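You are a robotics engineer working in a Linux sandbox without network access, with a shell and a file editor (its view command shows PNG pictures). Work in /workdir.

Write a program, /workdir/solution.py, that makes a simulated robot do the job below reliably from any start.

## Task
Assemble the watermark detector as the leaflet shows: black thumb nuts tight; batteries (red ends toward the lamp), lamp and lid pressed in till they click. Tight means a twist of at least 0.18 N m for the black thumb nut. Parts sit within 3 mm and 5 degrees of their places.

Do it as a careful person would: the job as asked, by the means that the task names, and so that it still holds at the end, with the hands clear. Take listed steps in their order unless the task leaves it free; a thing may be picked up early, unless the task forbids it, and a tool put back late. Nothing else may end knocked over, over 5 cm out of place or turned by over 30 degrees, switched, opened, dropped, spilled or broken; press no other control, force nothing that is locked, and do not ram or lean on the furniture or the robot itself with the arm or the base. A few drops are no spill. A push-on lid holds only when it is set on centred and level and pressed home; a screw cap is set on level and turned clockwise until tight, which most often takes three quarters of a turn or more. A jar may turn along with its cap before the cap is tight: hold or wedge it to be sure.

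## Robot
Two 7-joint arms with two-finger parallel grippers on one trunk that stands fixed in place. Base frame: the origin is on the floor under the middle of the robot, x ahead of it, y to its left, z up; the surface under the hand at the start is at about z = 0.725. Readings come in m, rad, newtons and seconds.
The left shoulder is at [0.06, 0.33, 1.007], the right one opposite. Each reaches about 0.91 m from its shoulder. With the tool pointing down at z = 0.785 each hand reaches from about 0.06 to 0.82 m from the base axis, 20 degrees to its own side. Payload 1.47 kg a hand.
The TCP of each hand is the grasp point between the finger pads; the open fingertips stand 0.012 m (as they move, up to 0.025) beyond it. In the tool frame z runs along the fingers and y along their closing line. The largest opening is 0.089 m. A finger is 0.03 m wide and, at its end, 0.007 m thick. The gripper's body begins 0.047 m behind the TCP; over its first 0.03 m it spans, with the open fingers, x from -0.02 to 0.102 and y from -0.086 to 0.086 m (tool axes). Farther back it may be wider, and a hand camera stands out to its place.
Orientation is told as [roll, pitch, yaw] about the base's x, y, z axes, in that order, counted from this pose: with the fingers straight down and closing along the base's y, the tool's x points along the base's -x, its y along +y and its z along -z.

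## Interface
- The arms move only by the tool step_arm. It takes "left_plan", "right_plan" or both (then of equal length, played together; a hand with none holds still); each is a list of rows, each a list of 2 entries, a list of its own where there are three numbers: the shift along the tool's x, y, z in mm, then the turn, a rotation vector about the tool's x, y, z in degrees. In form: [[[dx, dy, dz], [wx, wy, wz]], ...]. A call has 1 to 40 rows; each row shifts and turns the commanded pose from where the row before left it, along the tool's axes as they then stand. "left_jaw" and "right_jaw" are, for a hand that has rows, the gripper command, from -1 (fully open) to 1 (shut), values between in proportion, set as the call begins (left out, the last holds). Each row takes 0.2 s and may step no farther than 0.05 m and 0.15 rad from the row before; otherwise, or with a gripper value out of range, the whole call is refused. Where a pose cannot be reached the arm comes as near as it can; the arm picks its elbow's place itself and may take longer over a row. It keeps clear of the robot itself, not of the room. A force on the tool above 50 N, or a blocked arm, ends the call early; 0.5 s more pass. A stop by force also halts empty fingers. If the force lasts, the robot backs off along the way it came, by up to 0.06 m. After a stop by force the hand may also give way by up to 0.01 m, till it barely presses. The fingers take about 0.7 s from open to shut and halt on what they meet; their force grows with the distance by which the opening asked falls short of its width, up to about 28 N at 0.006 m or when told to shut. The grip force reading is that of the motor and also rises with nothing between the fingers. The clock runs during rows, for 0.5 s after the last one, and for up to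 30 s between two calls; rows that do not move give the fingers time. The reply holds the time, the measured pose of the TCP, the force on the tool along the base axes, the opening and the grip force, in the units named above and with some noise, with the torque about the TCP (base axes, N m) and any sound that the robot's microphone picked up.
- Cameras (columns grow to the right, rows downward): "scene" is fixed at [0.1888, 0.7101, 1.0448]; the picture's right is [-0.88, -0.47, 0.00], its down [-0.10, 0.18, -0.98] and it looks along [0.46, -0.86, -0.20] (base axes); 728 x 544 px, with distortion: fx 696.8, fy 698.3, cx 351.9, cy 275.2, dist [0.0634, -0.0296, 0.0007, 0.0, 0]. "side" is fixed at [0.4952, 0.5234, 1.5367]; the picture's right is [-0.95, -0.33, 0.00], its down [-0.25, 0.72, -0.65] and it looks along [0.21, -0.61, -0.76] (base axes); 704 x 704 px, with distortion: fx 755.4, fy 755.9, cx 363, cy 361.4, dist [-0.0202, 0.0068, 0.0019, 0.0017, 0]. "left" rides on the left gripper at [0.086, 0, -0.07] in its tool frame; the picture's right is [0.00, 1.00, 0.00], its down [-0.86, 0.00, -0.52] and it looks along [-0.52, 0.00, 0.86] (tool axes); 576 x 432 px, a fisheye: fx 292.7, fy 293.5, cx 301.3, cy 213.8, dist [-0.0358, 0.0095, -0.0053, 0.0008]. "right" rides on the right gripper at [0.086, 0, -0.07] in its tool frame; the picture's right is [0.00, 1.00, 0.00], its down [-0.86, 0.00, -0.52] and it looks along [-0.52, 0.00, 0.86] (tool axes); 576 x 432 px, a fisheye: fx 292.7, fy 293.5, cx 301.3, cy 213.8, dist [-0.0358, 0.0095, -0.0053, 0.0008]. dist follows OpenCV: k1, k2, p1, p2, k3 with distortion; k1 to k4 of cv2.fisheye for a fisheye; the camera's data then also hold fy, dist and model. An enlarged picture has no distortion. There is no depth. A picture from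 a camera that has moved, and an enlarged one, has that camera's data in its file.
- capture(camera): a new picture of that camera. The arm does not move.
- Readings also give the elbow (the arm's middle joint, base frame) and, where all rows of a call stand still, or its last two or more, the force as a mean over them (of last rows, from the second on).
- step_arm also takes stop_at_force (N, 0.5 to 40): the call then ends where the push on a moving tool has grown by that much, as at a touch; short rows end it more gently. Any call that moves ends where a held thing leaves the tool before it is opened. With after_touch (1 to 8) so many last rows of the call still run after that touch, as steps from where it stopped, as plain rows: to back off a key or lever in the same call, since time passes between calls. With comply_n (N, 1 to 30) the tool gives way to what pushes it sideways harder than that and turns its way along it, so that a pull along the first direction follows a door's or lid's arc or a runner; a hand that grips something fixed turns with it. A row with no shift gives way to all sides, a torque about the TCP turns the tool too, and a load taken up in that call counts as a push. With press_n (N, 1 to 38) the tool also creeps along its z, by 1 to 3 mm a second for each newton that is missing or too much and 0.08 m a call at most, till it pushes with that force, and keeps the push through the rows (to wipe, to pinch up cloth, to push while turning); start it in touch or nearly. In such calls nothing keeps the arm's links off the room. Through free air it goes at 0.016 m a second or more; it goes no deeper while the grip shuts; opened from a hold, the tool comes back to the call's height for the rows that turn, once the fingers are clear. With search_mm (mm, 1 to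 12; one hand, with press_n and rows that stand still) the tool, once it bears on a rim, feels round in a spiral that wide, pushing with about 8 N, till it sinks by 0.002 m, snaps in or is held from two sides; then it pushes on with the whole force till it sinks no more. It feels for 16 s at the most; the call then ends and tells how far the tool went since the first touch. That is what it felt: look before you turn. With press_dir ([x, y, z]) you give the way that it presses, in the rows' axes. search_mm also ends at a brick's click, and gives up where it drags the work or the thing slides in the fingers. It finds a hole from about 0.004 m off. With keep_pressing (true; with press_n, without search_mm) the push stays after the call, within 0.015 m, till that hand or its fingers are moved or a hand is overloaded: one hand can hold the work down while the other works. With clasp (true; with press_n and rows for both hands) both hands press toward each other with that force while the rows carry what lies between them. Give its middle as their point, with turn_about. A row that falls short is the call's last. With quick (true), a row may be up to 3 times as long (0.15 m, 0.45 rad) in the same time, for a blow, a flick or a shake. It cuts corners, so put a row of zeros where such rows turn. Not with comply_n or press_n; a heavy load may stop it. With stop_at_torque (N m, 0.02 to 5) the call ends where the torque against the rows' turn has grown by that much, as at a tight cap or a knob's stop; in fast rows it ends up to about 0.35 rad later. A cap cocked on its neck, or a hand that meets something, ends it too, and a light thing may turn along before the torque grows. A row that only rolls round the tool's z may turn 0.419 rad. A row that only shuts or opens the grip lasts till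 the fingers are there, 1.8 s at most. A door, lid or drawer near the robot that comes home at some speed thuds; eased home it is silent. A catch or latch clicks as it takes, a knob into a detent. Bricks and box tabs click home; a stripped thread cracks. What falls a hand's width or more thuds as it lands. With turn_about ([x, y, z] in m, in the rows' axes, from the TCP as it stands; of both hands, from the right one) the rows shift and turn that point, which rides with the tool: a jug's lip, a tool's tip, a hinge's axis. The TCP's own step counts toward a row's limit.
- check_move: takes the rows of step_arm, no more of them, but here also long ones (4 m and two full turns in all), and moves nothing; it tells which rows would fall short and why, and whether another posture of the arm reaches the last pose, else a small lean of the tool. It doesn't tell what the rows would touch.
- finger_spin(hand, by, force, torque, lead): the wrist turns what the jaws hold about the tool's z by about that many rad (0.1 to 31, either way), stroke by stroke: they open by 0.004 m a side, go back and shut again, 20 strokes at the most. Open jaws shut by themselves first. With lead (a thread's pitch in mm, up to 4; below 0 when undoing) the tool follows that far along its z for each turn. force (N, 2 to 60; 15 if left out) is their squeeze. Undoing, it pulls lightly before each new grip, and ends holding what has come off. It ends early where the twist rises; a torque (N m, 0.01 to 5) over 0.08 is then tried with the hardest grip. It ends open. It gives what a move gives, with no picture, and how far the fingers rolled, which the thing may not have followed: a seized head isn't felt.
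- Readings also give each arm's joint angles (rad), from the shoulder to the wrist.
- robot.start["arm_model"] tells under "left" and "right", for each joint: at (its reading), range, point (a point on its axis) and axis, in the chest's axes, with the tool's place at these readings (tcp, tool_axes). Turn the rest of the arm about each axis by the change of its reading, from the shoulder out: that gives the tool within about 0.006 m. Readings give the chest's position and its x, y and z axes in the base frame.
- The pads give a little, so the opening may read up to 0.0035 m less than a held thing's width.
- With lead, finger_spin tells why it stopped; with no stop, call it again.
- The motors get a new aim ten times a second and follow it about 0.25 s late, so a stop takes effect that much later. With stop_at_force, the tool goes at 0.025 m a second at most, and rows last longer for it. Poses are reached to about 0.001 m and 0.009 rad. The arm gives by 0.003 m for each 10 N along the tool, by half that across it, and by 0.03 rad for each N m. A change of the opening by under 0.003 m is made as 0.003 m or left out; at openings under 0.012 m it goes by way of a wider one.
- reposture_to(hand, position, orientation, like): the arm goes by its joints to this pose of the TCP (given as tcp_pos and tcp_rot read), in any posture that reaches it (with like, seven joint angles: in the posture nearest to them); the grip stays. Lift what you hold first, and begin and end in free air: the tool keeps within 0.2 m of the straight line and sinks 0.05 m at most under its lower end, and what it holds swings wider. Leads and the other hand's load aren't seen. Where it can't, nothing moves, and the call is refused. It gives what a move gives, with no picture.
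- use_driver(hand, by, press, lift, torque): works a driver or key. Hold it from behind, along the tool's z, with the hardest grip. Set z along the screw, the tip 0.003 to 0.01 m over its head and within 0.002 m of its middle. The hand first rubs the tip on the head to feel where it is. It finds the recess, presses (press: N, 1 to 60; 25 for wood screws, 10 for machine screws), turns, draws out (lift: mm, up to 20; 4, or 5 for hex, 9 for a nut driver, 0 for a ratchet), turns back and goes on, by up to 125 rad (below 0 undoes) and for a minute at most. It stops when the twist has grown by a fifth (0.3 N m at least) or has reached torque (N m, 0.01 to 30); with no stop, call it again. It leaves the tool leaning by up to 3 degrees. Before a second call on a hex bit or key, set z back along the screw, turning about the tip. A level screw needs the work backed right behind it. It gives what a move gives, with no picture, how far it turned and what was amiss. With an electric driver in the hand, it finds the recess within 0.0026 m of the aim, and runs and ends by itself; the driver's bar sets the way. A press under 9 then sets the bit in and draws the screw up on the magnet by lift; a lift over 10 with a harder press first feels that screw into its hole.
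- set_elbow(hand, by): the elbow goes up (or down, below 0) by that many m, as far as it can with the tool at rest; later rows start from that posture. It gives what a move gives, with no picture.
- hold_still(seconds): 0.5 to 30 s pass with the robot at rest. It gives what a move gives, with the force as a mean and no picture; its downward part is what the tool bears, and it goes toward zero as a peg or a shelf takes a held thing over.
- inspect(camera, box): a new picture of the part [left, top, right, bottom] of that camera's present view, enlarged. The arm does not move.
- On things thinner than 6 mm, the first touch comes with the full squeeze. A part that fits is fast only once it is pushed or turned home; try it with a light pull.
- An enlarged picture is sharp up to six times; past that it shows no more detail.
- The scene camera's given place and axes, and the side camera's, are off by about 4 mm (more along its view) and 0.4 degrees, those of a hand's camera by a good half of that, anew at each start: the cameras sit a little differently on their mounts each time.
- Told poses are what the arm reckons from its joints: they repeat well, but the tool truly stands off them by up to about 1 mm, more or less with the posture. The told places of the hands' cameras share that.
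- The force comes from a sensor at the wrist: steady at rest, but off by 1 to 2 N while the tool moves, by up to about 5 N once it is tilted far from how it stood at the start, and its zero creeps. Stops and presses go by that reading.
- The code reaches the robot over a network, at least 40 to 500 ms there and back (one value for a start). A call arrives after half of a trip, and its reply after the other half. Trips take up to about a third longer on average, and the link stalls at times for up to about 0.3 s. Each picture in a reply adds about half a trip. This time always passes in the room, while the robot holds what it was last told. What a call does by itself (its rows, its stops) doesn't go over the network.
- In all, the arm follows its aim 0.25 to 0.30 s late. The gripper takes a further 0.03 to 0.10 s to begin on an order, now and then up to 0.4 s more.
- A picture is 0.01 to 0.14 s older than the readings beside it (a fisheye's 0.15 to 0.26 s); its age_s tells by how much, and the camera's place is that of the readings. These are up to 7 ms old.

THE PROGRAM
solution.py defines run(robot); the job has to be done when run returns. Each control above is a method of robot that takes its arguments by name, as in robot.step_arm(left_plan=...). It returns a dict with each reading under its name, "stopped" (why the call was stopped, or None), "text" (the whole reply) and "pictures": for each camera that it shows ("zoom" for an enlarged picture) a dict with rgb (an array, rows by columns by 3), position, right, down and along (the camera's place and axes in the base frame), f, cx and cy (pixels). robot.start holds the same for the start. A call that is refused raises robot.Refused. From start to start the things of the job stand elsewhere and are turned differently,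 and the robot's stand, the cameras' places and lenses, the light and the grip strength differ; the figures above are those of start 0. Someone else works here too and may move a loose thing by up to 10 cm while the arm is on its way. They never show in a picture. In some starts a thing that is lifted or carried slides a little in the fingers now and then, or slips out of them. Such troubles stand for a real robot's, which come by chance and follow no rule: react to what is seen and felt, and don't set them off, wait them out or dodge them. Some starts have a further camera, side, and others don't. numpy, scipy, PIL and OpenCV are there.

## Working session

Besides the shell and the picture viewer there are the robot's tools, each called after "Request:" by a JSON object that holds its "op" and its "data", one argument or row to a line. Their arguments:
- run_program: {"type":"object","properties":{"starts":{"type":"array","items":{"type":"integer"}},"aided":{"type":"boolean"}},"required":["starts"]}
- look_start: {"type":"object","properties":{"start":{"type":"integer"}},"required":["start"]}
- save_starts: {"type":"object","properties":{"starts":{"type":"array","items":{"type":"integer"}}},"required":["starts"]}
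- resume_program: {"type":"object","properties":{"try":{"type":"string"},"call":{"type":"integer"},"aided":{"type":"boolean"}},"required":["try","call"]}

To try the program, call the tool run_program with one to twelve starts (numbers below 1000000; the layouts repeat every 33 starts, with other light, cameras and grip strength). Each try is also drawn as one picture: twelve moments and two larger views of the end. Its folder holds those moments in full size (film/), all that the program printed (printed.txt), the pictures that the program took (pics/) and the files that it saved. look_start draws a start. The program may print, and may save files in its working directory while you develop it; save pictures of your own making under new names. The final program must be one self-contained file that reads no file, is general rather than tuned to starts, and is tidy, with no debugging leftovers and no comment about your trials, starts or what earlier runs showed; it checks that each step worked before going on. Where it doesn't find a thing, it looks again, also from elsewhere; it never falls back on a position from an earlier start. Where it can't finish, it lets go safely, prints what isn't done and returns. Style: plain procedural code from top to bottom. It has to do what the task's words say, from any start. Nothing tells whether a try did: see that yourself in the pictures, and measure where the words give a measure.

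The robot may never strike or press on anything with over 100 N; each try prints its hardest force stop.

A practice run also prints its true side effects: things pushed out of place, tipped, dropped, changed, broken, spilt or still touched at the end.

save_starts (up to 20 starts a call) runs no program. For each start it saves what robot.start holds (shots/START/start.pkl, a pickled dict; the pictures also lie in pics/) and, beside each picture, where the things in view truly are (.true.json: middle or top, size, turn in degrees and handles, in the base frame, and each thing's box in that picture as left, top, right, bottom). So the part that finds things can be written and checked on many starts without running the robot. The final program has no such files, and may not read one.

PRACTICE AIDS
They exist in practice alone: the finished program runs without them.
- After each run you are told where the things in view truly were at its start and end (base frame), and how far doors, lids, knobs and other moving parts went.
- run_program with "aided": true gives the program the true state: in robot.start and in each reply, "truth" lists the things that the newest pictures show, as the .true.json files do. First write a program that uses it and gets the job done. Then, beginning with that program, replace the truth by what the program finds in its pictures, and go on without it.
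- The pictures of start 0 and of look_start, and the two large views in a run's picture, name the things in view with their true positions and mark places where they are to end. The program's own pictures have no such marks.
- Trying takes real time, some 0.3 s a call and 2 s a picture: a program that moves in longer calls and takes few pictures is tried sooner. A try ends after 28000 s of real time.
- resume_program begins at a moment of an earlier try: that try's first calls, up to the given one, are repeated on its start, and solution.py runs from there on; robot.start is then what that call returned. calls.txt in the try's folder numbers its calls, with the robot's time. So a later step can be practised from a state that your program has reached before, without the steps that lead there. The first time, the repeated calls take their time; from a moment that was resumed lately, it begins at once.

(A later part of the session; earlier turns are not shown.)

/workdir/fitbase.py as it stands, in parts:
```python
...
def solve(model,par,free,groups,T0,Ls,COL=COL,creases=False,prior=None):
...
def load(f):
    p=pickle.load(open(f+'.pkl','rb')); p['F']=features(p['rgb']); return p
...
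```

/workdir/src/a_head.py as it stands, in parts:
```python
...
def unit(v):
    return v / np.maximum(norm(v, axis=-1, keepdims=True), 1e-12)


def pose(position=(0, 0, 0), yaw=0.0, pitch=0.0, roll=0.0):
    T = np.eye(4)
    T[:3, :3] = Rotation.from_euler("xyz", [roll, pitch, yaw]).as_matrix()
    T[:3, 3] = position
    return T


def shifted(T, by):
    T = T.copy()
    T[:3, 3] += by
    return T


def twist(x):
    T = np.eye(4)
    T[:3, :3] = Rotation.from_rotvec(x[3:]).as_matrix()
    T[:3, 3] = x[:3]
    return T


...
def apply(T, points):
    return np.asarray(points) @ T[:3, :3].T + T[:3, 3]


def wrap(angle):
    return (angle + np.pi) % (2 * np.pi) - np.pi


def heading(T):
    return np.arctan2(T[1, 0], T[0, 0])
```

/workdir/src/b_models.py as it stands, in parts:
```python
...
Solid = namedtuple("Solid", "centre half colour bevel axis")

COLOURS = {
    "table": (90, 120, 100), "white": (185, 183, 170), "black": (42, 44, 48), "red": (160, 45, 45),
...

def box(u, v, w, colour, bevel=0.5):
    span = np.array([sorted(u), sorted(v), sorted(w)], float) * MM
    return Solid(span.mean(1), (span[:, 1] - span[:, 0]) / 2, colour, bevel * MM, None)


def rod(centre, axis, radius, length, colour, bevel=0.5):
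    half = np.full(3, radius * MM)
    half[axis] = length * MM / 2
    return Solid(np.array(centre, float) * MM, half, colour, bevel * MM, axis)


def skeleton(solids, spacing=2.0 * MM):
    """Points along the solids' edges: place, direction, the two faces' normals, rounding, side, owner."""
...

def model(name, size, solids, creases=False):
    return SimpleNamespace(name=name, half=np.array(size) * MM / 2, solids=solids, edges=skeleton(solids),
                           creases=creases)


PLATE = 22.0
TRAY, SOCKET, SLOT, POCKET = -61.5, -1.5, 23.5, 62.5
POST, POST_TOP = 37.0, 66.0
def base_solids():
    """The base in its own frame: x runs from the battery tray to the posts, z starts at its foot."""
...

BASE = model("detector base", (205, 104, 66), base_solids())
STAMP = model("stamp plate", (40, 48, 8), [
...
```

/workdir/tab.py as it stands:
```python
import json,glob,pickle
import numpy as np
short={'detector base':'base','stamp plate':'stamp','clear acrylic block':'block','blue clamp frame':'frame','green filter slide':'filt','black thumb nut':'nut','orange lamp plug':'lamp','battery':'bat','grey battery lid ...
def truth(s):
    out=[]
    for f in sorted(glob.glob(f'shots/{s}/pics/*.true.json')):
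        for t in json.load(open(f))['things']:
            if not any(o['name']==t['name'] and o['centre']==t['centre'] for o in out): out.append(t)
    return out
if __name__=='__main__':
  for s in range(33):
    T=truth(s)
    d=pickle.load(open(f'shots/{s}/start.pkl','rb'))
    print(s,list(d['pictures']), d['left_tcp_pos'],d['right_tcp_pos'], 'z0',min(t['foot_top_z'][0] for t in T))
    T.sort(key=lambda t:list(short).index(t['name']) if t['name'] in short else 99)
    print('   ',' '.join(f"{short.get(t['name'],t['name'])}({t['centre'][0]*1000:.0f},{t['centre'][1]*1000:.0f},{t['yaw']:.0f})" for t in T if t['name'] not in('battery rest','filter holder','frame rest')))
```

View /tmp/m.png

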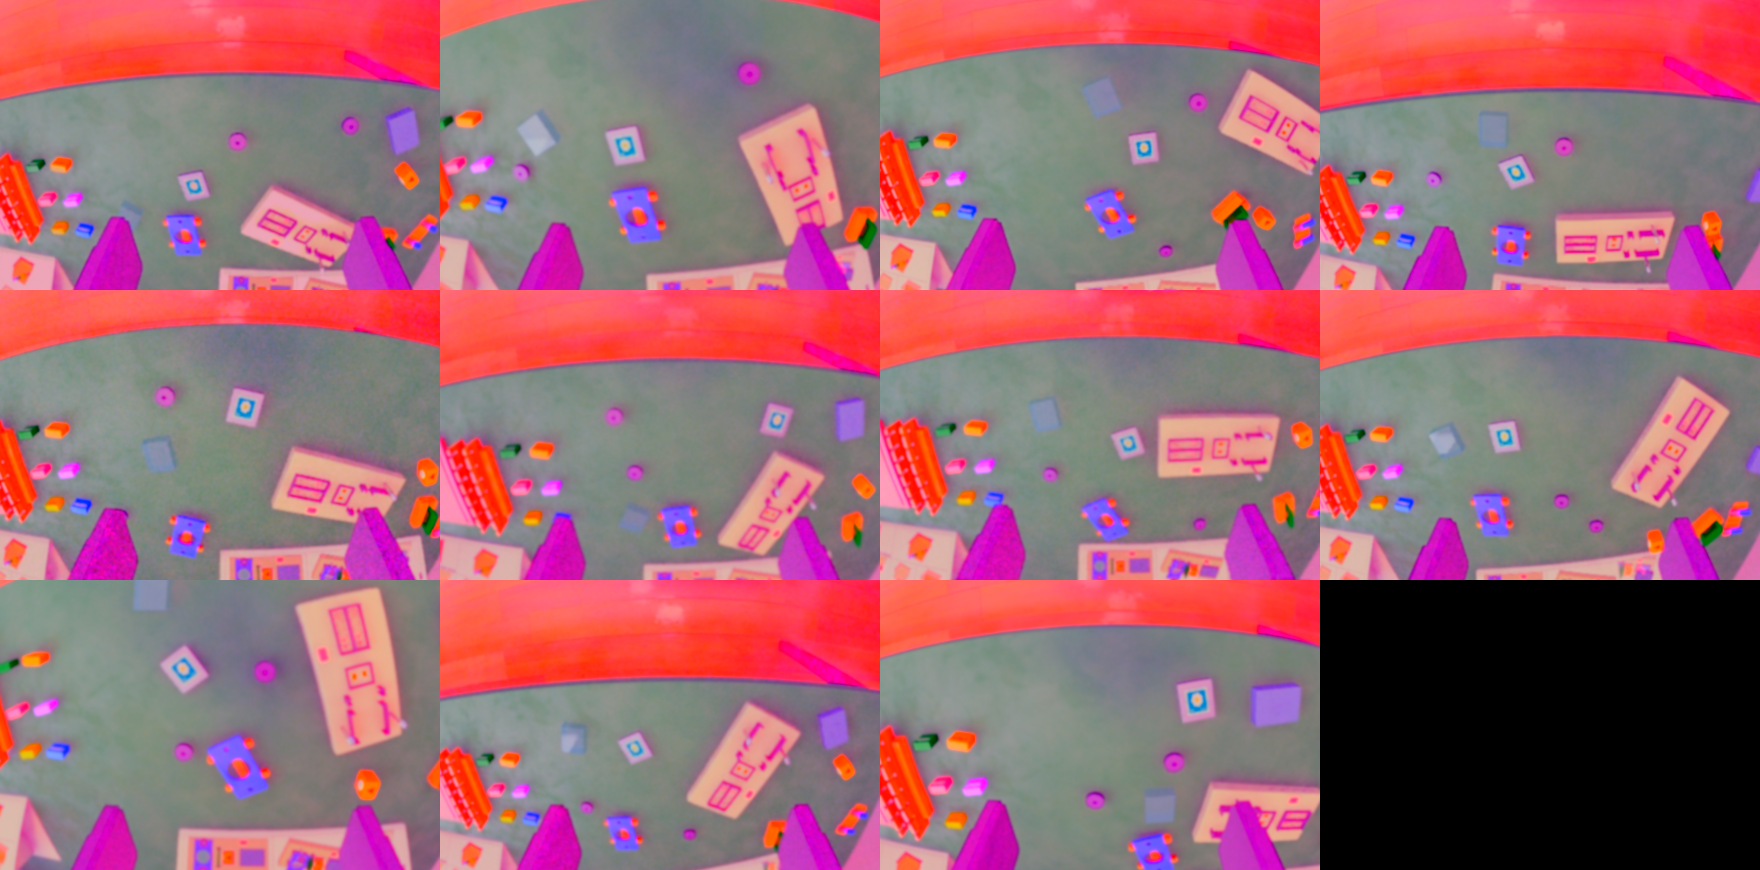

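```bash
cd /workdir; python3 - <<'E'
s=open('src/b_models.py').read()
a=s.index('COLOURS = {'); b=s.index('def box(')
s=s[:a]+'''# Colours as offsets from the table's green: log red/green, log blue/green, log brightness, and their leeway.
COLOURS = {
    "table": (0.0, 0.0, -0.1, 0.06, 0.6), "white": (0.21, 0.03, 0.45, 0.07, 0.4),
    "black": (0.15, 0.15, -0.9, 0.12, 0.45), "red": (1.0, 0.1, -0.7, 0.4, 0.6),
    "steel": (0.14, 0.13, 0.0, 0.15, 1.0), "grey": (0.13, 0.13, 0.1, 0.07, 0.5),
    "teal": (-0.4, 0.22, 0.0, 0.3, 0.5), "paper": (0.14, 0.1, 0.55, 0.15, 0.4),
    "clear": (0.04, 0.1, 0.15, 0.05, 0.35), "blue": (0.0, 0.43, -0.35, 0.12, 0.45),
    "navy": (-0.08, 0.55, -0.55, 0.2, 0.5), "nut": (0.16, 0.14, -0.7, 0.08, 0.4),
    "green": (-0.45, -0.3, -0.05, 0.2, 0.5), "orange": (0.8, -0.6, -0.1, 0.24, 0.5),
    "slate": (0.08, 0.19, -0.1, 0.06, 0.45), "wood": (0.5, -0.23, -0.25, 0.15, 0.5),
    "shadow": (0.15, 0.15, -1.5, 0.3, 0.9), "open": (0.0, 0.0, 0.0, 9.0, 9.0),
    "finger": (0.15, 0.15, -1.3, 0.15, 0.6),
}
COLOUR_INDEX = {name: i for i, name in enumerate(COLOURS)}
COLOUR_TABLE = np.array(list(COLOURS.values()), np.float32)


'''+s[b:]
s=s.replace('''    return Solid(span.mean(1), (span[:, 1] - span[:, 0]) / 2, colour, bevel * MM, None)''','''    return Solid(span.mean(1), (span[:, 1] - span[:, 0]) / 2, COLOUR_INDEX[colour], bevel * MM, None)''')
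s=s.replace('''half, colour, bevel * MM, axis)''','''half, COLOUR_INDEX[colour], bevel * MM, axis)''')
a=s.index('def model('); b=s.index('PLATE = 22')
s=s[:a]+'''def model(name, size, solids, creases=False, period=180, marks=()):
    """period: the turn about z, in degrees, that leaves it the same; marks: printed spots that tell its way round."""
    return SimpleNamespace(name=name, half=np.array(size) * MM / 2, solids=solids, edges=skeleton(solids),
                           creases=creases, period=period * DEG, marks=marks)


'''+s[b:]
a=s.index('BASE = model(')
s=s[:a]+'''BASE = model("detector base", (205, 104, 44), base_solids(), period=360)
STAMP = model("stamp plate", (40, 48, 8), [
    box((-20, 20), (-24, 24), (-4, 4), "grey"), box((-13, 13), (-15.5, 15.5), (4, 4.05), "paper", 0),
    box((-11.2, 11.2), (-13.4, 13.4), (4.05, 4.1), "teal", 0)], creases=True)
BLOCK = model("clear acrylic block", (40, 48, 20), [box((-20, 20), (-24, 24), (-10, 10), "clear", 0.4)], creases=True)
FRAME = model("blue clamp frame", (48, 94, 6), [
    box((-24, 24), (-47, 47), (-3, 3), "blue", 0.3), rod((0, 0, 3), 2, 18, 0.05, "open", 0),
    rod((0, -POST, 3), 2, 3.75, 0.05, "open", 0), rod((0, POST, 3), 2, 3.75, 0.05, "open", 0)])
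NUT = model("black thumb nut", (26, 26, 13), [
    rod((0, 0, 2), 2, 12.9, 9, "nut", 0.3), rod((0, 0, 6.5), 2, 3.2, 0.05, "shadow", 0),
    rod((0, 0, -4.5), 2, 6.5, 4, "nut", 0.3)], period=0)
FILTER = model("green filter slide", (4, 48, 42), [
    box((-2, 2), (-24, 24), (15, 21), "green"), box((-2, 2), (-24, 24), (-21, -15), "green"),
    box((-2, 2), (-24, -18), (-16, 16), "green"), box((-2, 2), (18, 24), (-16, 16), "green"),
    box((-0.3, 0.3), (-19, 19), (-16, 16), "open", 0)])
LAMP = model("orange lamp plug", (22, 30, 32), [
    box((-11, 11), (-15, 15), (-16, 16), "orange", 1.8), rod((12.6, 0, 3.3), 0, 7.7, 3.3, "white", 1.5)], period=360,
    marks=[((-4, s * 4.5, 16), "black") for s in (-1, 1)] + [((4, s * 4.5, 16), "orange") for s in (-1, 1)])
BATTERY = model("battery", (50, 14, 14), [
    rod((-7, 0, 0), 0, 7, 36, "navy"), rod((17.4, 0, 0), 0, 7, 12.8, "red"),
    rod((24.4, 0, 0), 0, 2.5, 1.2, "steel", 0.3)], period=360)
LID = model("grey battery lid", (64, 47, 18), [box((-32, 32), (-23.5, 23.5), (-9, 9), "slate", 0.4)], creases=True)
FILTER_HOLDER = [box((2.5 * s, 20 * s), (-30, 30), (-31, -11), "wood") for s in (-1, 1)]


def reach_of_tips(gap):
    """How far the fingertips stand beyond the TCP at this opening."""
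    return np.sqrt(0.055 ** 2 - (gap / 2 - 0.009) ** 2) - 0.030


def gripper(gap):
    """The hand's solids in the tool frame."""
    tip, pad = reach_of_tips(gap) / MM, gap / 2 / MM
    solids = [box((-27, 27), (-52, 52), (-150, -47), "finger"), box((-56, -27), (-20, 20), (-120, -80), "finger")]
    for s in (-1, 1):
        solids += [box((-15.5, 15.5), (pad * s, (pad + 7) * s), (tip - 38, tip), "finger"),
                   box((-9, 9), ((pad + 7) * s, (pad + 13.5) * s), (tip - 38, tip - 7), "finger"),
                   box((-15, 15), ((pad + 3) * s, (pad + 19) * s), (tip - 68, tip - 38), "finger"),
                   box((-7, 7), ((pad + 19) * s, (pad + 48) * s), (tip - 90, tip - 52), "finger")]
    return solids


'''
open('src/b_models.py','w').write(s)
E
cat > src/c_vision.py <<'E'
# ---------------------------------------------------------------- seeing

def make_view(picture, tool, gap, mount, usual_tint=None):
    """A picture with its corrected camera pose, its colours counted from the table's, and the fingers in it."""
    told = np.eye(4)
    told[:3, :3] = Rotation.from_matrix(np.stack([picture[k] for k in ("right", "down", "along")], 1)).as_matrix()
    told[:3, 3] = picture["position"]
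    rgb = picture["rgb"].astype(np.float32)
    level = np.log(cv2.GaussianBlur(rgb, (0, 0), 0.9) + 8)
    tint = np.stack([level[..., 0] - level[..., 1], level[..., 2] - level[..., 1], level[..., 1]], -1)
    few = tint[::4, ::4].reshape(-1, 3)
    table = np.array([-0.15, -0.14, 4.8], np.float32) if usual_tint is None else usual_tint.copy()
    for leeway in (0.16, 0.08, 0.05) if usual_tint is None else (0.06,):
        green = few[(norm(few[:, :2] - table[:2], axis=1) < leeway) & (few[:, 2] > 3.6)]
        if len(green) > 0.08 * len(few):
            table = np.median(green, 0)
    return SimpleNamespace(lens=picture, told=told, camera=told @ mount, rgb=rgb, tint=tint - table, table=table,
                           tool=tool, hand=(gripper(gap), tool))


def pixels(view, points):
    lens = view.lens
    p = apply(inv(view.camera), points)
    x, y, z = p[..., 0], p[..., 1], p[..., 2]
    if lens.get("model") == "fisheye":
        r = np.maximum(np.hypot(x, y), 1e-9)
        t, k = np.minimum(np.arctan2(r, z), 1.5), lens["dist"]
        scale = np.where(t < 1.0, t * (1 + k[0] * t ** 2 + k[1] * t ** 4 + k[2] * t ** 6 + k[3] * t ** 8), 9) / r
    else:
        scale = 1 / np.maximum(z, 1e-3)
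    return np.stack([lens["f"] * x * scale + lens["cx"], lens.get("fy", lens["f"]) * y * scale + lens["cy"]], -1)


def in_picture(view, uv, margin=4):
    height, width = view.rgb.shape[:2]
    return (uv.min(-1) > margin) & (uv[..., 0] < width - margin) & (uv[..., 1] < height - margin)


def sample(image, uv):
    flat = uv.astype(np.float32).reshape(len(uv), -1, 2)
    values = cv2.remap(image, flat[..., 0], flat[..., 1], cv2.INTER_LINEAR, borderMode=cv2.BORDER_REPLICATE)
    return values.reshape(uv.shape[:-1] + image.shape[2:])


def likeness(tint, colour):
    c = COLOUR_TABLE[colour]
    hue = ((tint[..., 0] - c[..., 0]) ** 2 + (tint[..., 1] - c[..., 1]) ** 2) / c[..., 3] ** 2
    return np.exp(-0.5 * (hue + ((tint[..., 2] - c[..., 2]) / c[..., 4]) ** 2))


def cast(bodies, eye, targets):
    """What the rays from eye to the targets meet first: distance, running number of the solid, and colour."""
    rays = unit(targets - eye)
    depth, owner = np.full(len(rays), np.inf), np.full(len(rays), -1)
    colours = []
    for solids, T in bodies:
        start, d = apply(inv(T), eye), rays @ T[:3, :3]
        d[np.abs(d) < 1e-9] = 1e-9
        for s in solids:
            o = start - s.centre
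            t1, t2 = (-s.half - o) / d, (s.half - o) / d
            near, far = np.minimum(t1, t2).max(1), np.maximum(t1, t2).min(1)
            if s.axis is not None:
                k = [(s.axis + 1) % 3, (s.axis + 2) % 3]
                a, b = (d[:, k] ** 2).sum(1), d[:, k] @ o[k]
                square = b * b - a * (o[k] @ o[k] - s.half[k[0]] ** 2)
                root = np.sqrt(np.maximum(square, 0))
                near = np.maximum(near, (-b - root) / a)
                far = np.where(square > 0, np.minimum(far, (-b + root) / a), -1)
            hit = (near < far) & (near > 0) & (near < depth)
            depth[hit], owner[hit] = near[hit], len(colours)
            colours.append(s.colour)
    return depth, owner, np.array(colours + [COLOUR_INDEX["table"]])[owner]


def outline(thing, T, view, others, most=10000):
    """The thing's edge points that this view should show, with the colours on either side of them."""
    K = thing.edges[::1 + len(thing.edges) // most]
    eye = view.camera[:3, 3]
    place, bevel, side, own = apply(T, K[:, :3]), K[:, 12:13], K[:, 13], K[:, 14]
    along, first, second = (K[:, i:i + 3] @ T[:3, :3].T for i in (3, 6, 9))
    to_eye = unit(eye - place)
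    a, b = (first * to_eye).sum(1), (second * to_eye).sum(1)
    out = unit(np.cross(along, to_eye))
    out *= np.where(side != 0, side, np.sign((out * (first + second)).sum(1)))[:, None]
    rim = (a * b < 0) | (side != 0)
    crease = (a > 0.2) & (b > 0.2) & thing.creases & (own == 0)
    place = place + bevel * np.where(rim[:, None], out, (first + second) / np.sqrt(2))
    step = 0.4 * MM + 0.42 * bevel * (side == 0)[:, None]
    keep = (rim | crease) & (np.abs((along * to_eye).sum(1)) < 0.93) & in_picture(view, pixels(view, place), 8)
    place, along, out, own, step, crease = (x[keep] for x in (place, along, out, own, step, crease))
    n = len(place)
    depth, owner, colour = cast([(thing.solids, T)] + others, eye, np.r_[place - 0.3 * MM * out, place + step * out])
    open_side = depth[n:] > norm(place - eye, axis=1) - 6 * MM
    keep = (owner[:n] == own) & open_side & ((colour[:n] != colour[n:]) | crease)
    return SimpleNamespace(place=place[keep], along=along[keep], out=out[keep], inner=colour[:n][keep],
                           outer=colour[n:][keep], count=int(keep.sum()))


def find_edges(view, seen, reach):
    """Looks across each expected edge for the real one: pixel, direction in px^-1 m, offset, whether it was found."""
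    uv = pixels(view, seen.place)
    along = pixels(view, seen.place + seen.along * MM) - uv
    across = unit(along)[:, ::-1] * [-1, 1]
    scale = ((pixels(view, seen.place + seen.out * MM) - uv) * across).sum(1) / MM
    across, scale = across * np.sign(scale)[:, None], np.maximum(np.abs(scale), 100)
    pixel = 1 / np.median(scale)
    blur, reach = max(0.16 * MM, 0.8 * pixel), max(reach, 2 * pixel)
    step = blur / 1.6
    count = int(reach / step) + 5
    offsets = np.arange(-count, count + 1) * step
    spread = np.linspace(-1, 1, 5) * max(1, 1.5 * pixel / MM)
    grid = (uv[:, None, None] + (across * scale[:, None])[:, None, None] * offsets[None, :, None, None]
            + along[:, None, None] * spread[None, None, :, None])
    profile = sample(view.rgb, grid).mean(2)
    slope = gaussian_filter1d(profile, 1.6, axis=1, order=1) * 5 / (profile.mean(1, keepdims=True) + 12)
    change = np.stack([2 * (slope[..., 0] - slope[..., 1]), 2 * (slope[..., 2] - slope[..., 1]), slope.mean(-1)], -1)
    inner, outer = COLOUR_TABLE[seen.inner], COLOUR_TABLE[seen.outer]
    expected = (outer[:, :3] - inner[:, :3]) * [2, 2, 1]
    sure = (norm(expected, axis=1) > 0.6) & (np.maximum(inner[:, 4], outer[:, 4]) < 1)
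    strength = norm(change, axis=2)
    strength[sure[:, None] & ((change * expected[:, None]).sum(2) < 0)] = 0
    merit = np.sqrt(strength) * np.exp(-0.5 * (offsets / reach) ** 2)
    merit[(strength < np.roll(strength, 1, 1)) | (strength < np.roll(strength, -1, 1))] = 0
    merit[:, :4] = merit[:, -4:] = 0
    rows, k = np.arange(len(uv)), np.clip(merit.argmax(1), 1, 2 * count - 1)
    before, peak, after = strength[rows, k - 1], strength[rows, k], strength[rows, k + 1]
    offset = offsets[k] + step * np.clip(0.5 * (before - after) / np.minimum(before - 2 * peak + after, -1e-6), -1, 1)
    found = (merit[rows, k] > 0) & (peak > np.clip(0.15 * norm(expected, axis=1), 0.06, 0.2))
    return uv + across * (scale * offset)[:, None], across / scale[:, None], offset, found, pixel


def fit(thing, guess, view, others, leeway, reaches=(3, 1.6, 0.9, 0.6), axes=np.eye(3)):
    """Draws the model onto the picture's edges. leeway is how far it may go from the guess, along and about
    the axes, in mm and degrees. Gives the pose and the share of its edges that the picture bears out."""
    stiffness = np.diag(1 / (np.array(leeway) * np.repeat([MM, DEG], 3)) ** 2)
    frame = np.eye(4)
    frame[:3, :3], frame[:3, 3] = axes, guess[:3, 3]
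    local = inv(frame) @ guess
    x, share = np.zeros(6), 0.0
    for reach in reaches:
        T = frame @ twist(x) @ local
        seen = outline(thing, T, view, others + [view.hand])
        if seen.count < 10:
            return guess, 0.0
        target, across, _, found, pixel = find_edges(view, seen, reach * MM)
        points = apply(inv(T), seen.place)
        misses = [((pixels(view, apply(frame @ twist(x + dx) @ local, points)) - target) * across).sum(1)
                  for dx in np.r_[np.zeros((1, 6)), np.eye(6) * 1e-4]]
        miss, slope = misses[0], (np.array(misses[1:]) - misses[0]).T / 1e-4
        dx = np.zeros(6)
        for width in (1, 0.5, 0.3, 0.2, 0.2):
            scatter = max(width * reach * MM, 0.4 * pixel)
            weight = found / (1 + ((miss + slope @ dx) / scatter) ** 2) ** 2 / max(0.3 * MM, 0.7 * pixel) ** 2
            dx = -np.linalg.solve(slope.T @ (slope * weight[:, None]) + stiffness,
                                  slope.T @ (weight * miss) + stiffness @ x)
        x = x + dx
        share = np.mean(found & (np.abs(miss + slope @ dx) < max(0.35 * MM, 0.8 * pixel)))
    return frame @ twist(x) @ local, share


def colour_match(thing, T, view, others):
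    """How well the picture's colours agree with the thing standing there, from 0 to 1."""
    eye, radius = view.camera[:3, 3], norm(thing.half)
    grid = np.stack(np.meshgrid(*[np.linspace(-radius, radius, 44)] * 2), -1).reshape(-1, 2)
    points = T[:3, 3] + grid @ view.camera[:3, :2].T
    _, owner, colour = cast([(thing.solids, T)] + others + [view.hand], eye, points)
    uv = pixels(view, points)
    mine = (owner >= 0) & (owner < len(thing.solids)) & in_picture(view, uv) & (colour != COLOUR_INDEX["open"])
    if mine.sum() < 8:
        return 0.0
    match = np.minimum(3 * likeness(sample(view.tint, uv[mine]), colour[mine]), 1)
    score = np.mean(match) * np.mean([match[colour[mine] == c].mean() for c in set(colour[mine])]) ** 0.5
    if thing.marks:
        spots = pixels(view, apply(T, np.array([place for place, _ in thing.marks]) * MM))
        hue = sample(view.tint, spots)[:, :2]
        wanted = COLOUR_TABLE[[COLOUR_INDEX[colour] for _, colour in thing.marks], :2]
        score *= 0.8 + 0.2 * np.tanh(4 * ((hue - hue.mean(0)) * (wanted - wanted.mean(0))).mean())
    return score


def top_view(view, z, low, high, step):
    """The picture laid onto the level plane at z: colours, and where it shows that plane at all."""
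    x, y = np.meshgrid(np.arange(low[0], high[0], step), np.arange(low[1], high[1], step), indexing="ij")
    points = np.stack([x, y, np.full_like(x, z)], -1)
    uv = pixels(view, points)
    coarse = points[::3, ::3]
    hidden = cast([view.hand], view.camera[:3, 3], coarse.reshape(-1, 3))[1].reshape(coarse.shape[:2]) >= 0
    hidden = np.kron(maximum_filter(hidden, 3), np.ones((3, 3), bool))[:x.shape[0], :x.shape[1]]
    return sample(view.tint, uv), in_picture(view, uv) & ~hidden


def blobs(thing, z, view, low, high, most):
    """The likeliest places for the thing by its colour alone."""
    step = 2.5 * MM
    tint, shown = top_view(view, z, low, high, step)
    colours = {s.colour for s in thing.solids[:2]} - {COLOUR_INDEX["open"], COLOUR_INDEX["shadow"]}
    like = np.max([likeness(tint, c) for c in colours], 0) * shown
    size = int(1.7 * np.sqrt(max(thing.half[0], 6 * MM) * thing.half[1]) / step) | 1
    table = likeness(tint, COLOUR_INDEX["table"]) * shown
    score = cv2.blur(like, (size, size)) - cv2.blur(like, (2 * size + 5, 2 * size + 5))
    score *= np.minimum(cv2.blur(table, (2 * size + 9, 2 * size + 9)) * 4, 1)
    peaks = np.argwhere((score == maximum_filter(score, size + 2)) & (score > max(0.04, 0.3 * score.max())))
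    peaks = peaks[np.argsort(-score[tuple(peaks.T)])[:most]]
    return np.array(low) + peaks * step


def scan(thing, resting, xy, view, radius):
    """Tries the resting pose at all headings and places round xy; gives the best few."""
    size = norm(thing.half)
    step = max(MM, size / 55)
    z = resting[2, 3] + 0.5 * (np.abs(resting[2, :3]) @ thing.half)
    slack, margin = int(radius / step), int(1.5 * size / step) + 4
    low = np.array(xy) - (slack + margin) * step
    tint, shown = top_view(view, z, low, low + (2 * (slack + margin) + 0.5) * step, step)
    smooth = cv2.GaussianBlur(tint * np.float32([2, 2, 0.8]), (0, 0), 0.9)
    gx, gy = np.gradient(smooth, axis=0), np.gradient(smooth, axis=1)
    edges = np.array([norm(gx * np.cos(a) + gy * np.sin(a), axis=2) for a in np.arange(8) * np.pi / 8])
    edges = np.maximum(edges - 0.7 * np.roll(edges, 4, 0), 0)
    faint = 0.01 + 0.05 * norm(COLOUR_TABLE[thing.solids[0].colour, :3] * [2, 2, 0.8])
    edges = (edges / (edges + faint) * shown).astype(np.float32)
    likes = {s.colour: np.float32(0.5) * likeness(tint, s.colour) * shown for s in thing.solids}
    eye, width = view.camera[:3, 3], 2 * slack + 1
    period = max(thing.period, DEG) if resting[2, 2] > 0.99 else 2 * np.pi
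    tries = []
    for yaw in np.arange(0, period - 1e-6, min(2.5 * step / size, 7.5 * DEG)):
        T = pose((xy[0], xy[1], 0), yaw) @ resting
        seen = outline(thing, T, view, [], most=700)
        if seen.count < 8:
            continue
        edge, beside, inside = ((eye + (p - eye) * ((z - eye[2]) / (p[:, 2:] - eye[2])))[:, :2] for p in (
            seen.place, seen.place + seen.along * MM, seen.place - seen.out * 1.5 * MM))
        ways = np.round(np.arctan2(*(beside - edge).T[::-1]) / (np.pi / 8) + 4).astype(int) % 8
        edge, inside = (np.clip(np.round((p - low) / step).astype(int) - slack, 0, 2 * margin) for p in (edge, inside))
        score = np.zeros((width, width), np.float32)
        for way, (i, j), (k, m), colour in zip(ways, edge, inside, seen.inner):
            score += edges[way, i:i + width, j:j + width]
            score += likes[colour][k:k + width, m:m + width]
        best = np.unravel_index(score.argmax(), score.shape)
        tries.append((score.max() / seen.count, yaw, shifted(T, np.r_[(np.array(best) - slack) * step, 0])))
    chosen = []
    for score, yaw, T in sorted(tries, key=lambda t: -t[0]):
        apart = all(abs(wrap((yaw - other) * 2 * np.pi / period)) * period / (2 * np.pi) > 0.5 for other, _ in chosen)
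        if apart and len(chosen) < 2 and score > 0.85 * max(t[0] for t in tries):
            chosen.append((yaw, T))
    return [T for _, T in chosen]


def judge(thing, guess, view, leeway=(10, 10, 3, 0.3, 0.3, 10), others=(), reaches=(3, 1.6, 0.9, 0.6)):
    """Fits a thing that lies loose; gives its pose and a score from 0 to 1."""
    others = list(others)
    if thing is FILTER and guess[2, 2] > 0.9 and guess[2, 3] < TABLE + 36 * MM:
        others.append((FILTER_HOLDER, guess))
    T, share = fit(thing, guess, view, others, leeway, reaches)
    whole = outline(thing, T, view, others + [view.hand]).count / (1 + outline(
        thing, T, SimpleNamespace(**{**vars(view), "camera": facing(view.camera, T[:3, 3])}), others).count)
    return T, share * colour_match(thing, T, view, others) * min(1.0, 0.3 + whole)


def facing(camera, point):
    """The camera turned on the spot so as to look at the point."""
    T = camera.copy()
    T[:3, :3] = Rotation.align_vectors([point - camera[:3, 3]], [camera[:3, 2]])[0].as_matrix() @ camera[:3, :3]
    return T


def search(thing, restings, view, low, high, most=4):
    """All sightings of the thing in this part of the table, as (score, pose), the best first."""
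    sightings = []
    for resting in restings:
        for xy in blobs(thing, resting[2, 3] + 3 * MM, view, low, high, most):
            for guess in scan(thing, resting, xy, view, 12 * MM + 0.3 * thing.half.max()):
                T, score = judge(thing, guess, view)
                sightings.append((score, T))
    return distinct(sightings)


def distinct(sightings):
    kept = []
    for score, T in sorted(sightings, key=lambda s: -s[0]):
        if all(norm(T[:2, 3] - other[:2, 3]) > 13 * MM for _, other in kept):
            kept.append((score, T))
    return kept


def lying(height, pitch=0, roll=0):
    return pose((0, 0, TABLE + height * MM), 0, pitch * DEG, roll * DEG)


USUAL_REST = {BASE.name: lying(0), STAMP.name: lying(4), BLOCK.name: lying(10), FRAME.name: lying(15),
              NUT.name: lying(6.5), FILTER.name: lying(31), LAMP.name: lying(16), BATTERY.name: lying(11),
              LID.name: lying(9)}


E
cat > dev.py <<'E'
import glob,pickle,json,time
exec(''.join(open(f).read() for f in sorted(glob.glob('/workdir/src/[abc]_*.py'))))
R0=np.diag([-1.,1.,-1.])
def toolpose(p,rpy):
    T=pose(p,rpy[2],rpy[1],rpy[0]); T[:3,:3]=T[:3,:3]@R0; return T
THINGS=[BASE,STAMP,BLOCK,FRAME,NUT,FILTER,LAMP,BATTERY,LID]
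def draw(view,items,others=[],gamma=0.7):
    im=(255*(view.rgb[...,::-1]/255)**gamma).astype(np.uint8).copy()
    for th,T in items:
        seen=outline(th,T,view,others+[view.hand])
        if seen.count<3: continue
        _,_,off,found,px=find_edges(view,seen,0.6*MM)
        for a,o,f in zip(pixels(view,seen.place),off,found): cv2.circle(im,(int(a[0]*16),int(a[1]*16)),16,(0,255,0) if f and abs(o)<max(.35*MM,.8*px) else (0,0,255),-1,cv2.LINE_AA,4)
    return im
def montage(ims,cols,out='/tmp/m.png',sc=1):
    H=max(i.shape[0] for i in ims);W=max(i.shape[1] for i in ims)
    M=np.zeros(((len(ims)+cols-1)//cols*H,cols*W,3),np.uint8)
    for k,i in enumerate(ims): M[k//cols*H:k//cols*H+i.shape[0],k%cols*W:k%cols*W+i.shape[1]]=i
    cv2.imwrite(out,cv2.resize(M,None,fx=sc,fy=sc,interpolation=cv2.INTER_AREA))
E
cat > t1.py <<'E'
from dev import *
from tab import truth,short
import sys
for s in map(int,sys.argv[1:]):
    d=pickle.load(open(f'shots/{s}/start.pkl','rb')); TT=truth(s); t0=time.time()
    V=[make_view(d['pictures'][h],toolpose(d[h+'_tcp_pos'],d[h+'_tcp_rot']),0.0888,np.eye(4)) for h in HANDS]
    o=f'{s:2d}'
    for th in THINGS:
        S=distinct(sum([search(th,[USUAL_REST[th.name]],v,(0.28,-0.6),(0.98,0.5)) for v in V],[]))
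        o+=f' |{short[th.name]}'
        tr=[t for t in TT if t['name']==th.name]; used=[]
        for t in tr:
            m=[(sc,T) for sc,T in S if norm(T[:2,3]-t['centre'][:2])<0.012]
            if m:
                sc,T=m[0]; used.append(sc); per=max(th.period,1e-6); e=abs((heading(T)-t['yaw']*DEG+per/2)%per-per/2)/DEG
                o+=f' {sc:.2f}'+(f'(Y{e:.0f})' if e>5 else '')
            else: o+=' --'
        f=[sc for sc,T in S if sc not in used]
        if f and f[0]>0.2: o+=f' F{f[0]:.2f}'
    print(o,f'{time.time()-t0:.0f}s',flush=True)
E
export OMP_NUM_THREADS=1; (python3 t1.py $(seq 0 2 32) > /tmp/a.txt & python3 t1.py $(seq 1 2 31) > /tmp/b.txt; wait); cat /tmp/a.txt /tmp/b.txt | sort -n
```

```text
 0 |base 0.84 |stamp -- F0.20 |block -- F0.61 |frame 0.87 |nut 0.90 0.88 |filt 0.14 |lamp 0.56 |bat 0.58 0.59 F0.23 |lid 0.84 F0.37 16s
 1 |base 0.63 |stamp -- F0.22 |block 0.89 F0.41 |frame 0.84 |nut 0.65 0.70 F0.53 |filt 0.16 F0.41 |lamp 0.50 |bat 0.66 0.68 F0.43 |lid 0.82 F0.45 19s
 2 |base 0.73 |stamp -- F0.26 |block 0.75 F0.31 |frame 0.89 |nut 0.85 0.77 F0.37 |filt 0.34 |lamp 0.48 |bat 0.64 0.66 F0.36 |lid 0.76 F0.43 17s
 3 |base 0.74 |stamp -- F0.25 |block -- F0.54 |frame 0.85 |nut 0.88 0.71 |filt 0.28 |lamp 0.40 |bat 0.63 0.63 F0.31 |lid 0.97 F0.35 19s
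 4 |base 0.87 |stamp -- F0.24 |block 0.96 F0.46 |frame 0.88 |nut 0.88 0.76 |filt 0.66 |lamp -- |bat 0.75 0.75 F0.27 |lid 0.86 F0.40 20s
 5 |base 0.76 |stamp 0.66 |block 0.86 F0.44 |frame 0.74 |nut 0.77 0.88 F0.21 |filt 0.50 |lamp 0.54 |bat 0.67 0.62 F0.32 |lid 0.80 F0.26 18s
 6 |base 0.91 |stamp -- F0.25 |block 0.51 F0.37 |frame 0.81 |nut 0.92 0.71 F0.21 |filt 0.28 |lamp 0.42 |bat 0.77 0.76 F0.23 |lid 0.91 F0.41 19s
 7 |base 0.82 |stamp 0.71 F0.26 |block 0.74 F0.45 |frame 0.84 |nut 0.76 0.80 F0.21 |filt 0.45 |lamp 0.49 |bat 0.63 0.69 F0.30 |lid 0.96 F0.36 18s
 8 |base 0.77 F0.21 |stamp -- F0.23 |block 0.70 F0.39 |frame 0.86 |nut 0.88 0.84 F0.21 |filt 0.08(Y5) |lamp 0.51 |bat 0.56 0.61 F0.34 |lid 0.84 19s
 9 |base 0.67 |stamp -- F0.21 |block 0.93 F0.36 |frame 0.90 |nut 0.90 0.80 F0.36 |filt 0.26 |lamp 0.36 |bat 0.64 0.69 F0.34 |lid 0.87 F0.39 20s
10 |base 0.71 |stamp -- F0.30 |block 0.71 F0.61 |frame 0.77 |nut 0.69 0.65 F0.25 |filt -- |lamp 0.34(Y6) |bat 0.47 0.47 |lid 0.88 F0.46 17s
11 |base 0.86 F0.28 |stamp -- F0.22 |block 0.71 F0.38 |frame 0.87 |nut 0.93 0.93 |filt 0.29 |lamp 0.54 |bat 0.63 0.67 F0.32 |lid 0.85 F0.37 17s
12 |base 0.82 F0.21 |stamp -- F0.29 |block 0.76 F0.46 |frame 0.88 |nut 0.69 0.43 F0.35 |filt 0.50 |lamp 0.44 |bat 0.65 0.63 F0.27 |lid 0.83 F0.28 18s
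13 |base 0.74 |stamp -- F0.23 |block 0.78 F0.38 |frame 0.83 |nut 0.82 0.77 F0.36 |filt 0.61 |lamp 0.38 |bat 0.65 0.74 F0.29 |lid 0.75 20s
14 |base 0.81 |stamp 0.74 |block 0.85 F0.32 |frame 0.83 |nut 0.90 0.90 F0.42 |filt 0.60 |lamp 0.33(Y177) |bat 0.60 0.56 F0.27 |lid 0.86 15s
15 |base 0.68 |stamp 0.55 F0.25 |block 0.66 F0.32 |frame 0.76 |nut 0.90 0.85 F0.25 |filt 0.47 |lamp 0.42 |bat 0.68 0.62 |lid 0.84 F0.47 16s
16 |base 0.84 |stamp -- F0.25 |block 0.91 F0.39 |frame 0.88 |nut 0.84 0.79 F0.42 |filt 0.13 F0.21 |lamp 0.43 |bat 0.63 0.64 F0.29 |lid 0.77 20s
17 |base 0.69 |stamp -- F0.26 |block 0.91 F0.45 |frame 0.88 |nut 0.83 0.97 F0.34 |filt 0.36 |lamp 0.50 |bat 0.66 0.66 F0.25 |lid 0.83 F0.42 19s
18 |base 0.77 |stamp 0.63 F0.21 |block 0.85 F0.54 |frame 0.69 |nut 0.79 0.82 F0.30 |filt 0.43 |lamp -- |bat 0.67 0.69 F0.22 |lid 0.86 F0.39 21s
19 |base 0.86 |stamp -- F0.28 |block 0.84 F0.37 |frame 0.79 |nut 0.72 0.75 F0.34 |filt 0.59 |lamp 0.34 |bat 0.67 0.77 |lid 0.79 F0.48 20s
20 |base 0.88 |stamp 0.66 F0.28 |block 0.82 F0.57 |frame 0.85 |nut 0.78 0.79 F0.27 |filt -- |lamp 0.23 |bat 0.72 0.72 F0.32 |lid 0.80 F0.29 18s
21 |base 0.83 |stamp -- F0.30 |block 0.85 F0.40 |frame 0.79 |nut 0.77 0.73 |filt 0.26 |lamp -- |bat 0.62 0.72 F0.25 |lid 0.87 F0.40 19s
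22 |base 0.86 |stamp -- F0.25 |block 0.71 F0.35 |frame 0.86 |nut 0.79 0.92 F0.24 |filt 0.56 |lamp 0.55 |bat 0.61 0.57 F0.29 |lid 0.82 F0.52 19s
23 |base 0.74 |stamp -- F0.27 |block 0.69 F0.46 |frame 0.87 |nut 0.91 0.90 |filt 0.67 |lamp 0.50 |bat 0.61 0.59 F0.30 |lid 0.85 20s
24 |base 0.82 |stamp -- |block 0.80 F0.36 |frame 0.84 |nut 0.88 0.91 F0.28 |filt 0.63 |lamp 0.51 |bat 0.72 0.73 F0.29 |lid 0.94 F0.39 20s
25 |base 0.84 F0.30 |stamp -- |block 0.67 F0.32 |frame 0.88 |nut 0.88 0.92 F0.22 |filt 0.30 |lamp 0.59 |bat 0.59 0.68 F0.36 |lid 0.89 F0.39 19s
26 |base 0.81 |stamp -- |block 0.80 F0.35 |frame 0.78 |nut 0.73 0.91 F0.30 |filt 0.60 |lamp 0.55 |bat 0.65 0.69 F0.21 |lid 0.93 F0.40 19s
27 |base 0.76 |stamp -- F0.25 |block 0.33 F0.50 |frame 0.77 |nut 0.64 0.73 F0.21 |filt 0.25 |lamp 0.50 |bat 0.63 0.66 F0.25 |lid 0.89 F0.31 14s
28 |base 0.82 |stamp -- F0.25 |block 0.88 F0.37 |frame 0.86 |nut 0.76 0.72 F0.46 |filt 0.47 |lamp 0.57 |bat 0.71 0.66 F0.28 |lid 0.71 F0.29 20s
29 |base 0.77 |stamp -- F0.31 |block 0.90 F0.41 |frame 0.88 |nut 0.95 0.85 F0.33 |filt 0.66 |lamp 0.57 |bat 0.71 0.67 F0.31 |lid 0.87 F0.41 16s
30 |base 0.71 |stamp -- F0.23 |block 0.84 F0.44 |frame 0.86 |nut 0.88 0.79 F0.23 |filt 0.36 |lamp 0.40 |bat 0.65 0.62 F0.32 |lid 0.86 19s
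31 |base 0.69 |stamp -- F0.28 |block 0.88 F0.37 |frame 0.77 |nut 0.88 0.73 F0.31 |filt 0.33 |lamp 0.53 |bat 0.65 0.61 F0.30 |lid 0.84 F0.23 17s
32 |base 0.88 |stamp -- F0.22 |block 0.67 F0.45 |frame 0.90 |nut 0.90 0.82 F0.21 |filt 0.61 |lamp 0.48 |bat 0.60 0.67 F0.24 |lid 0.91 F0.36 18s
```

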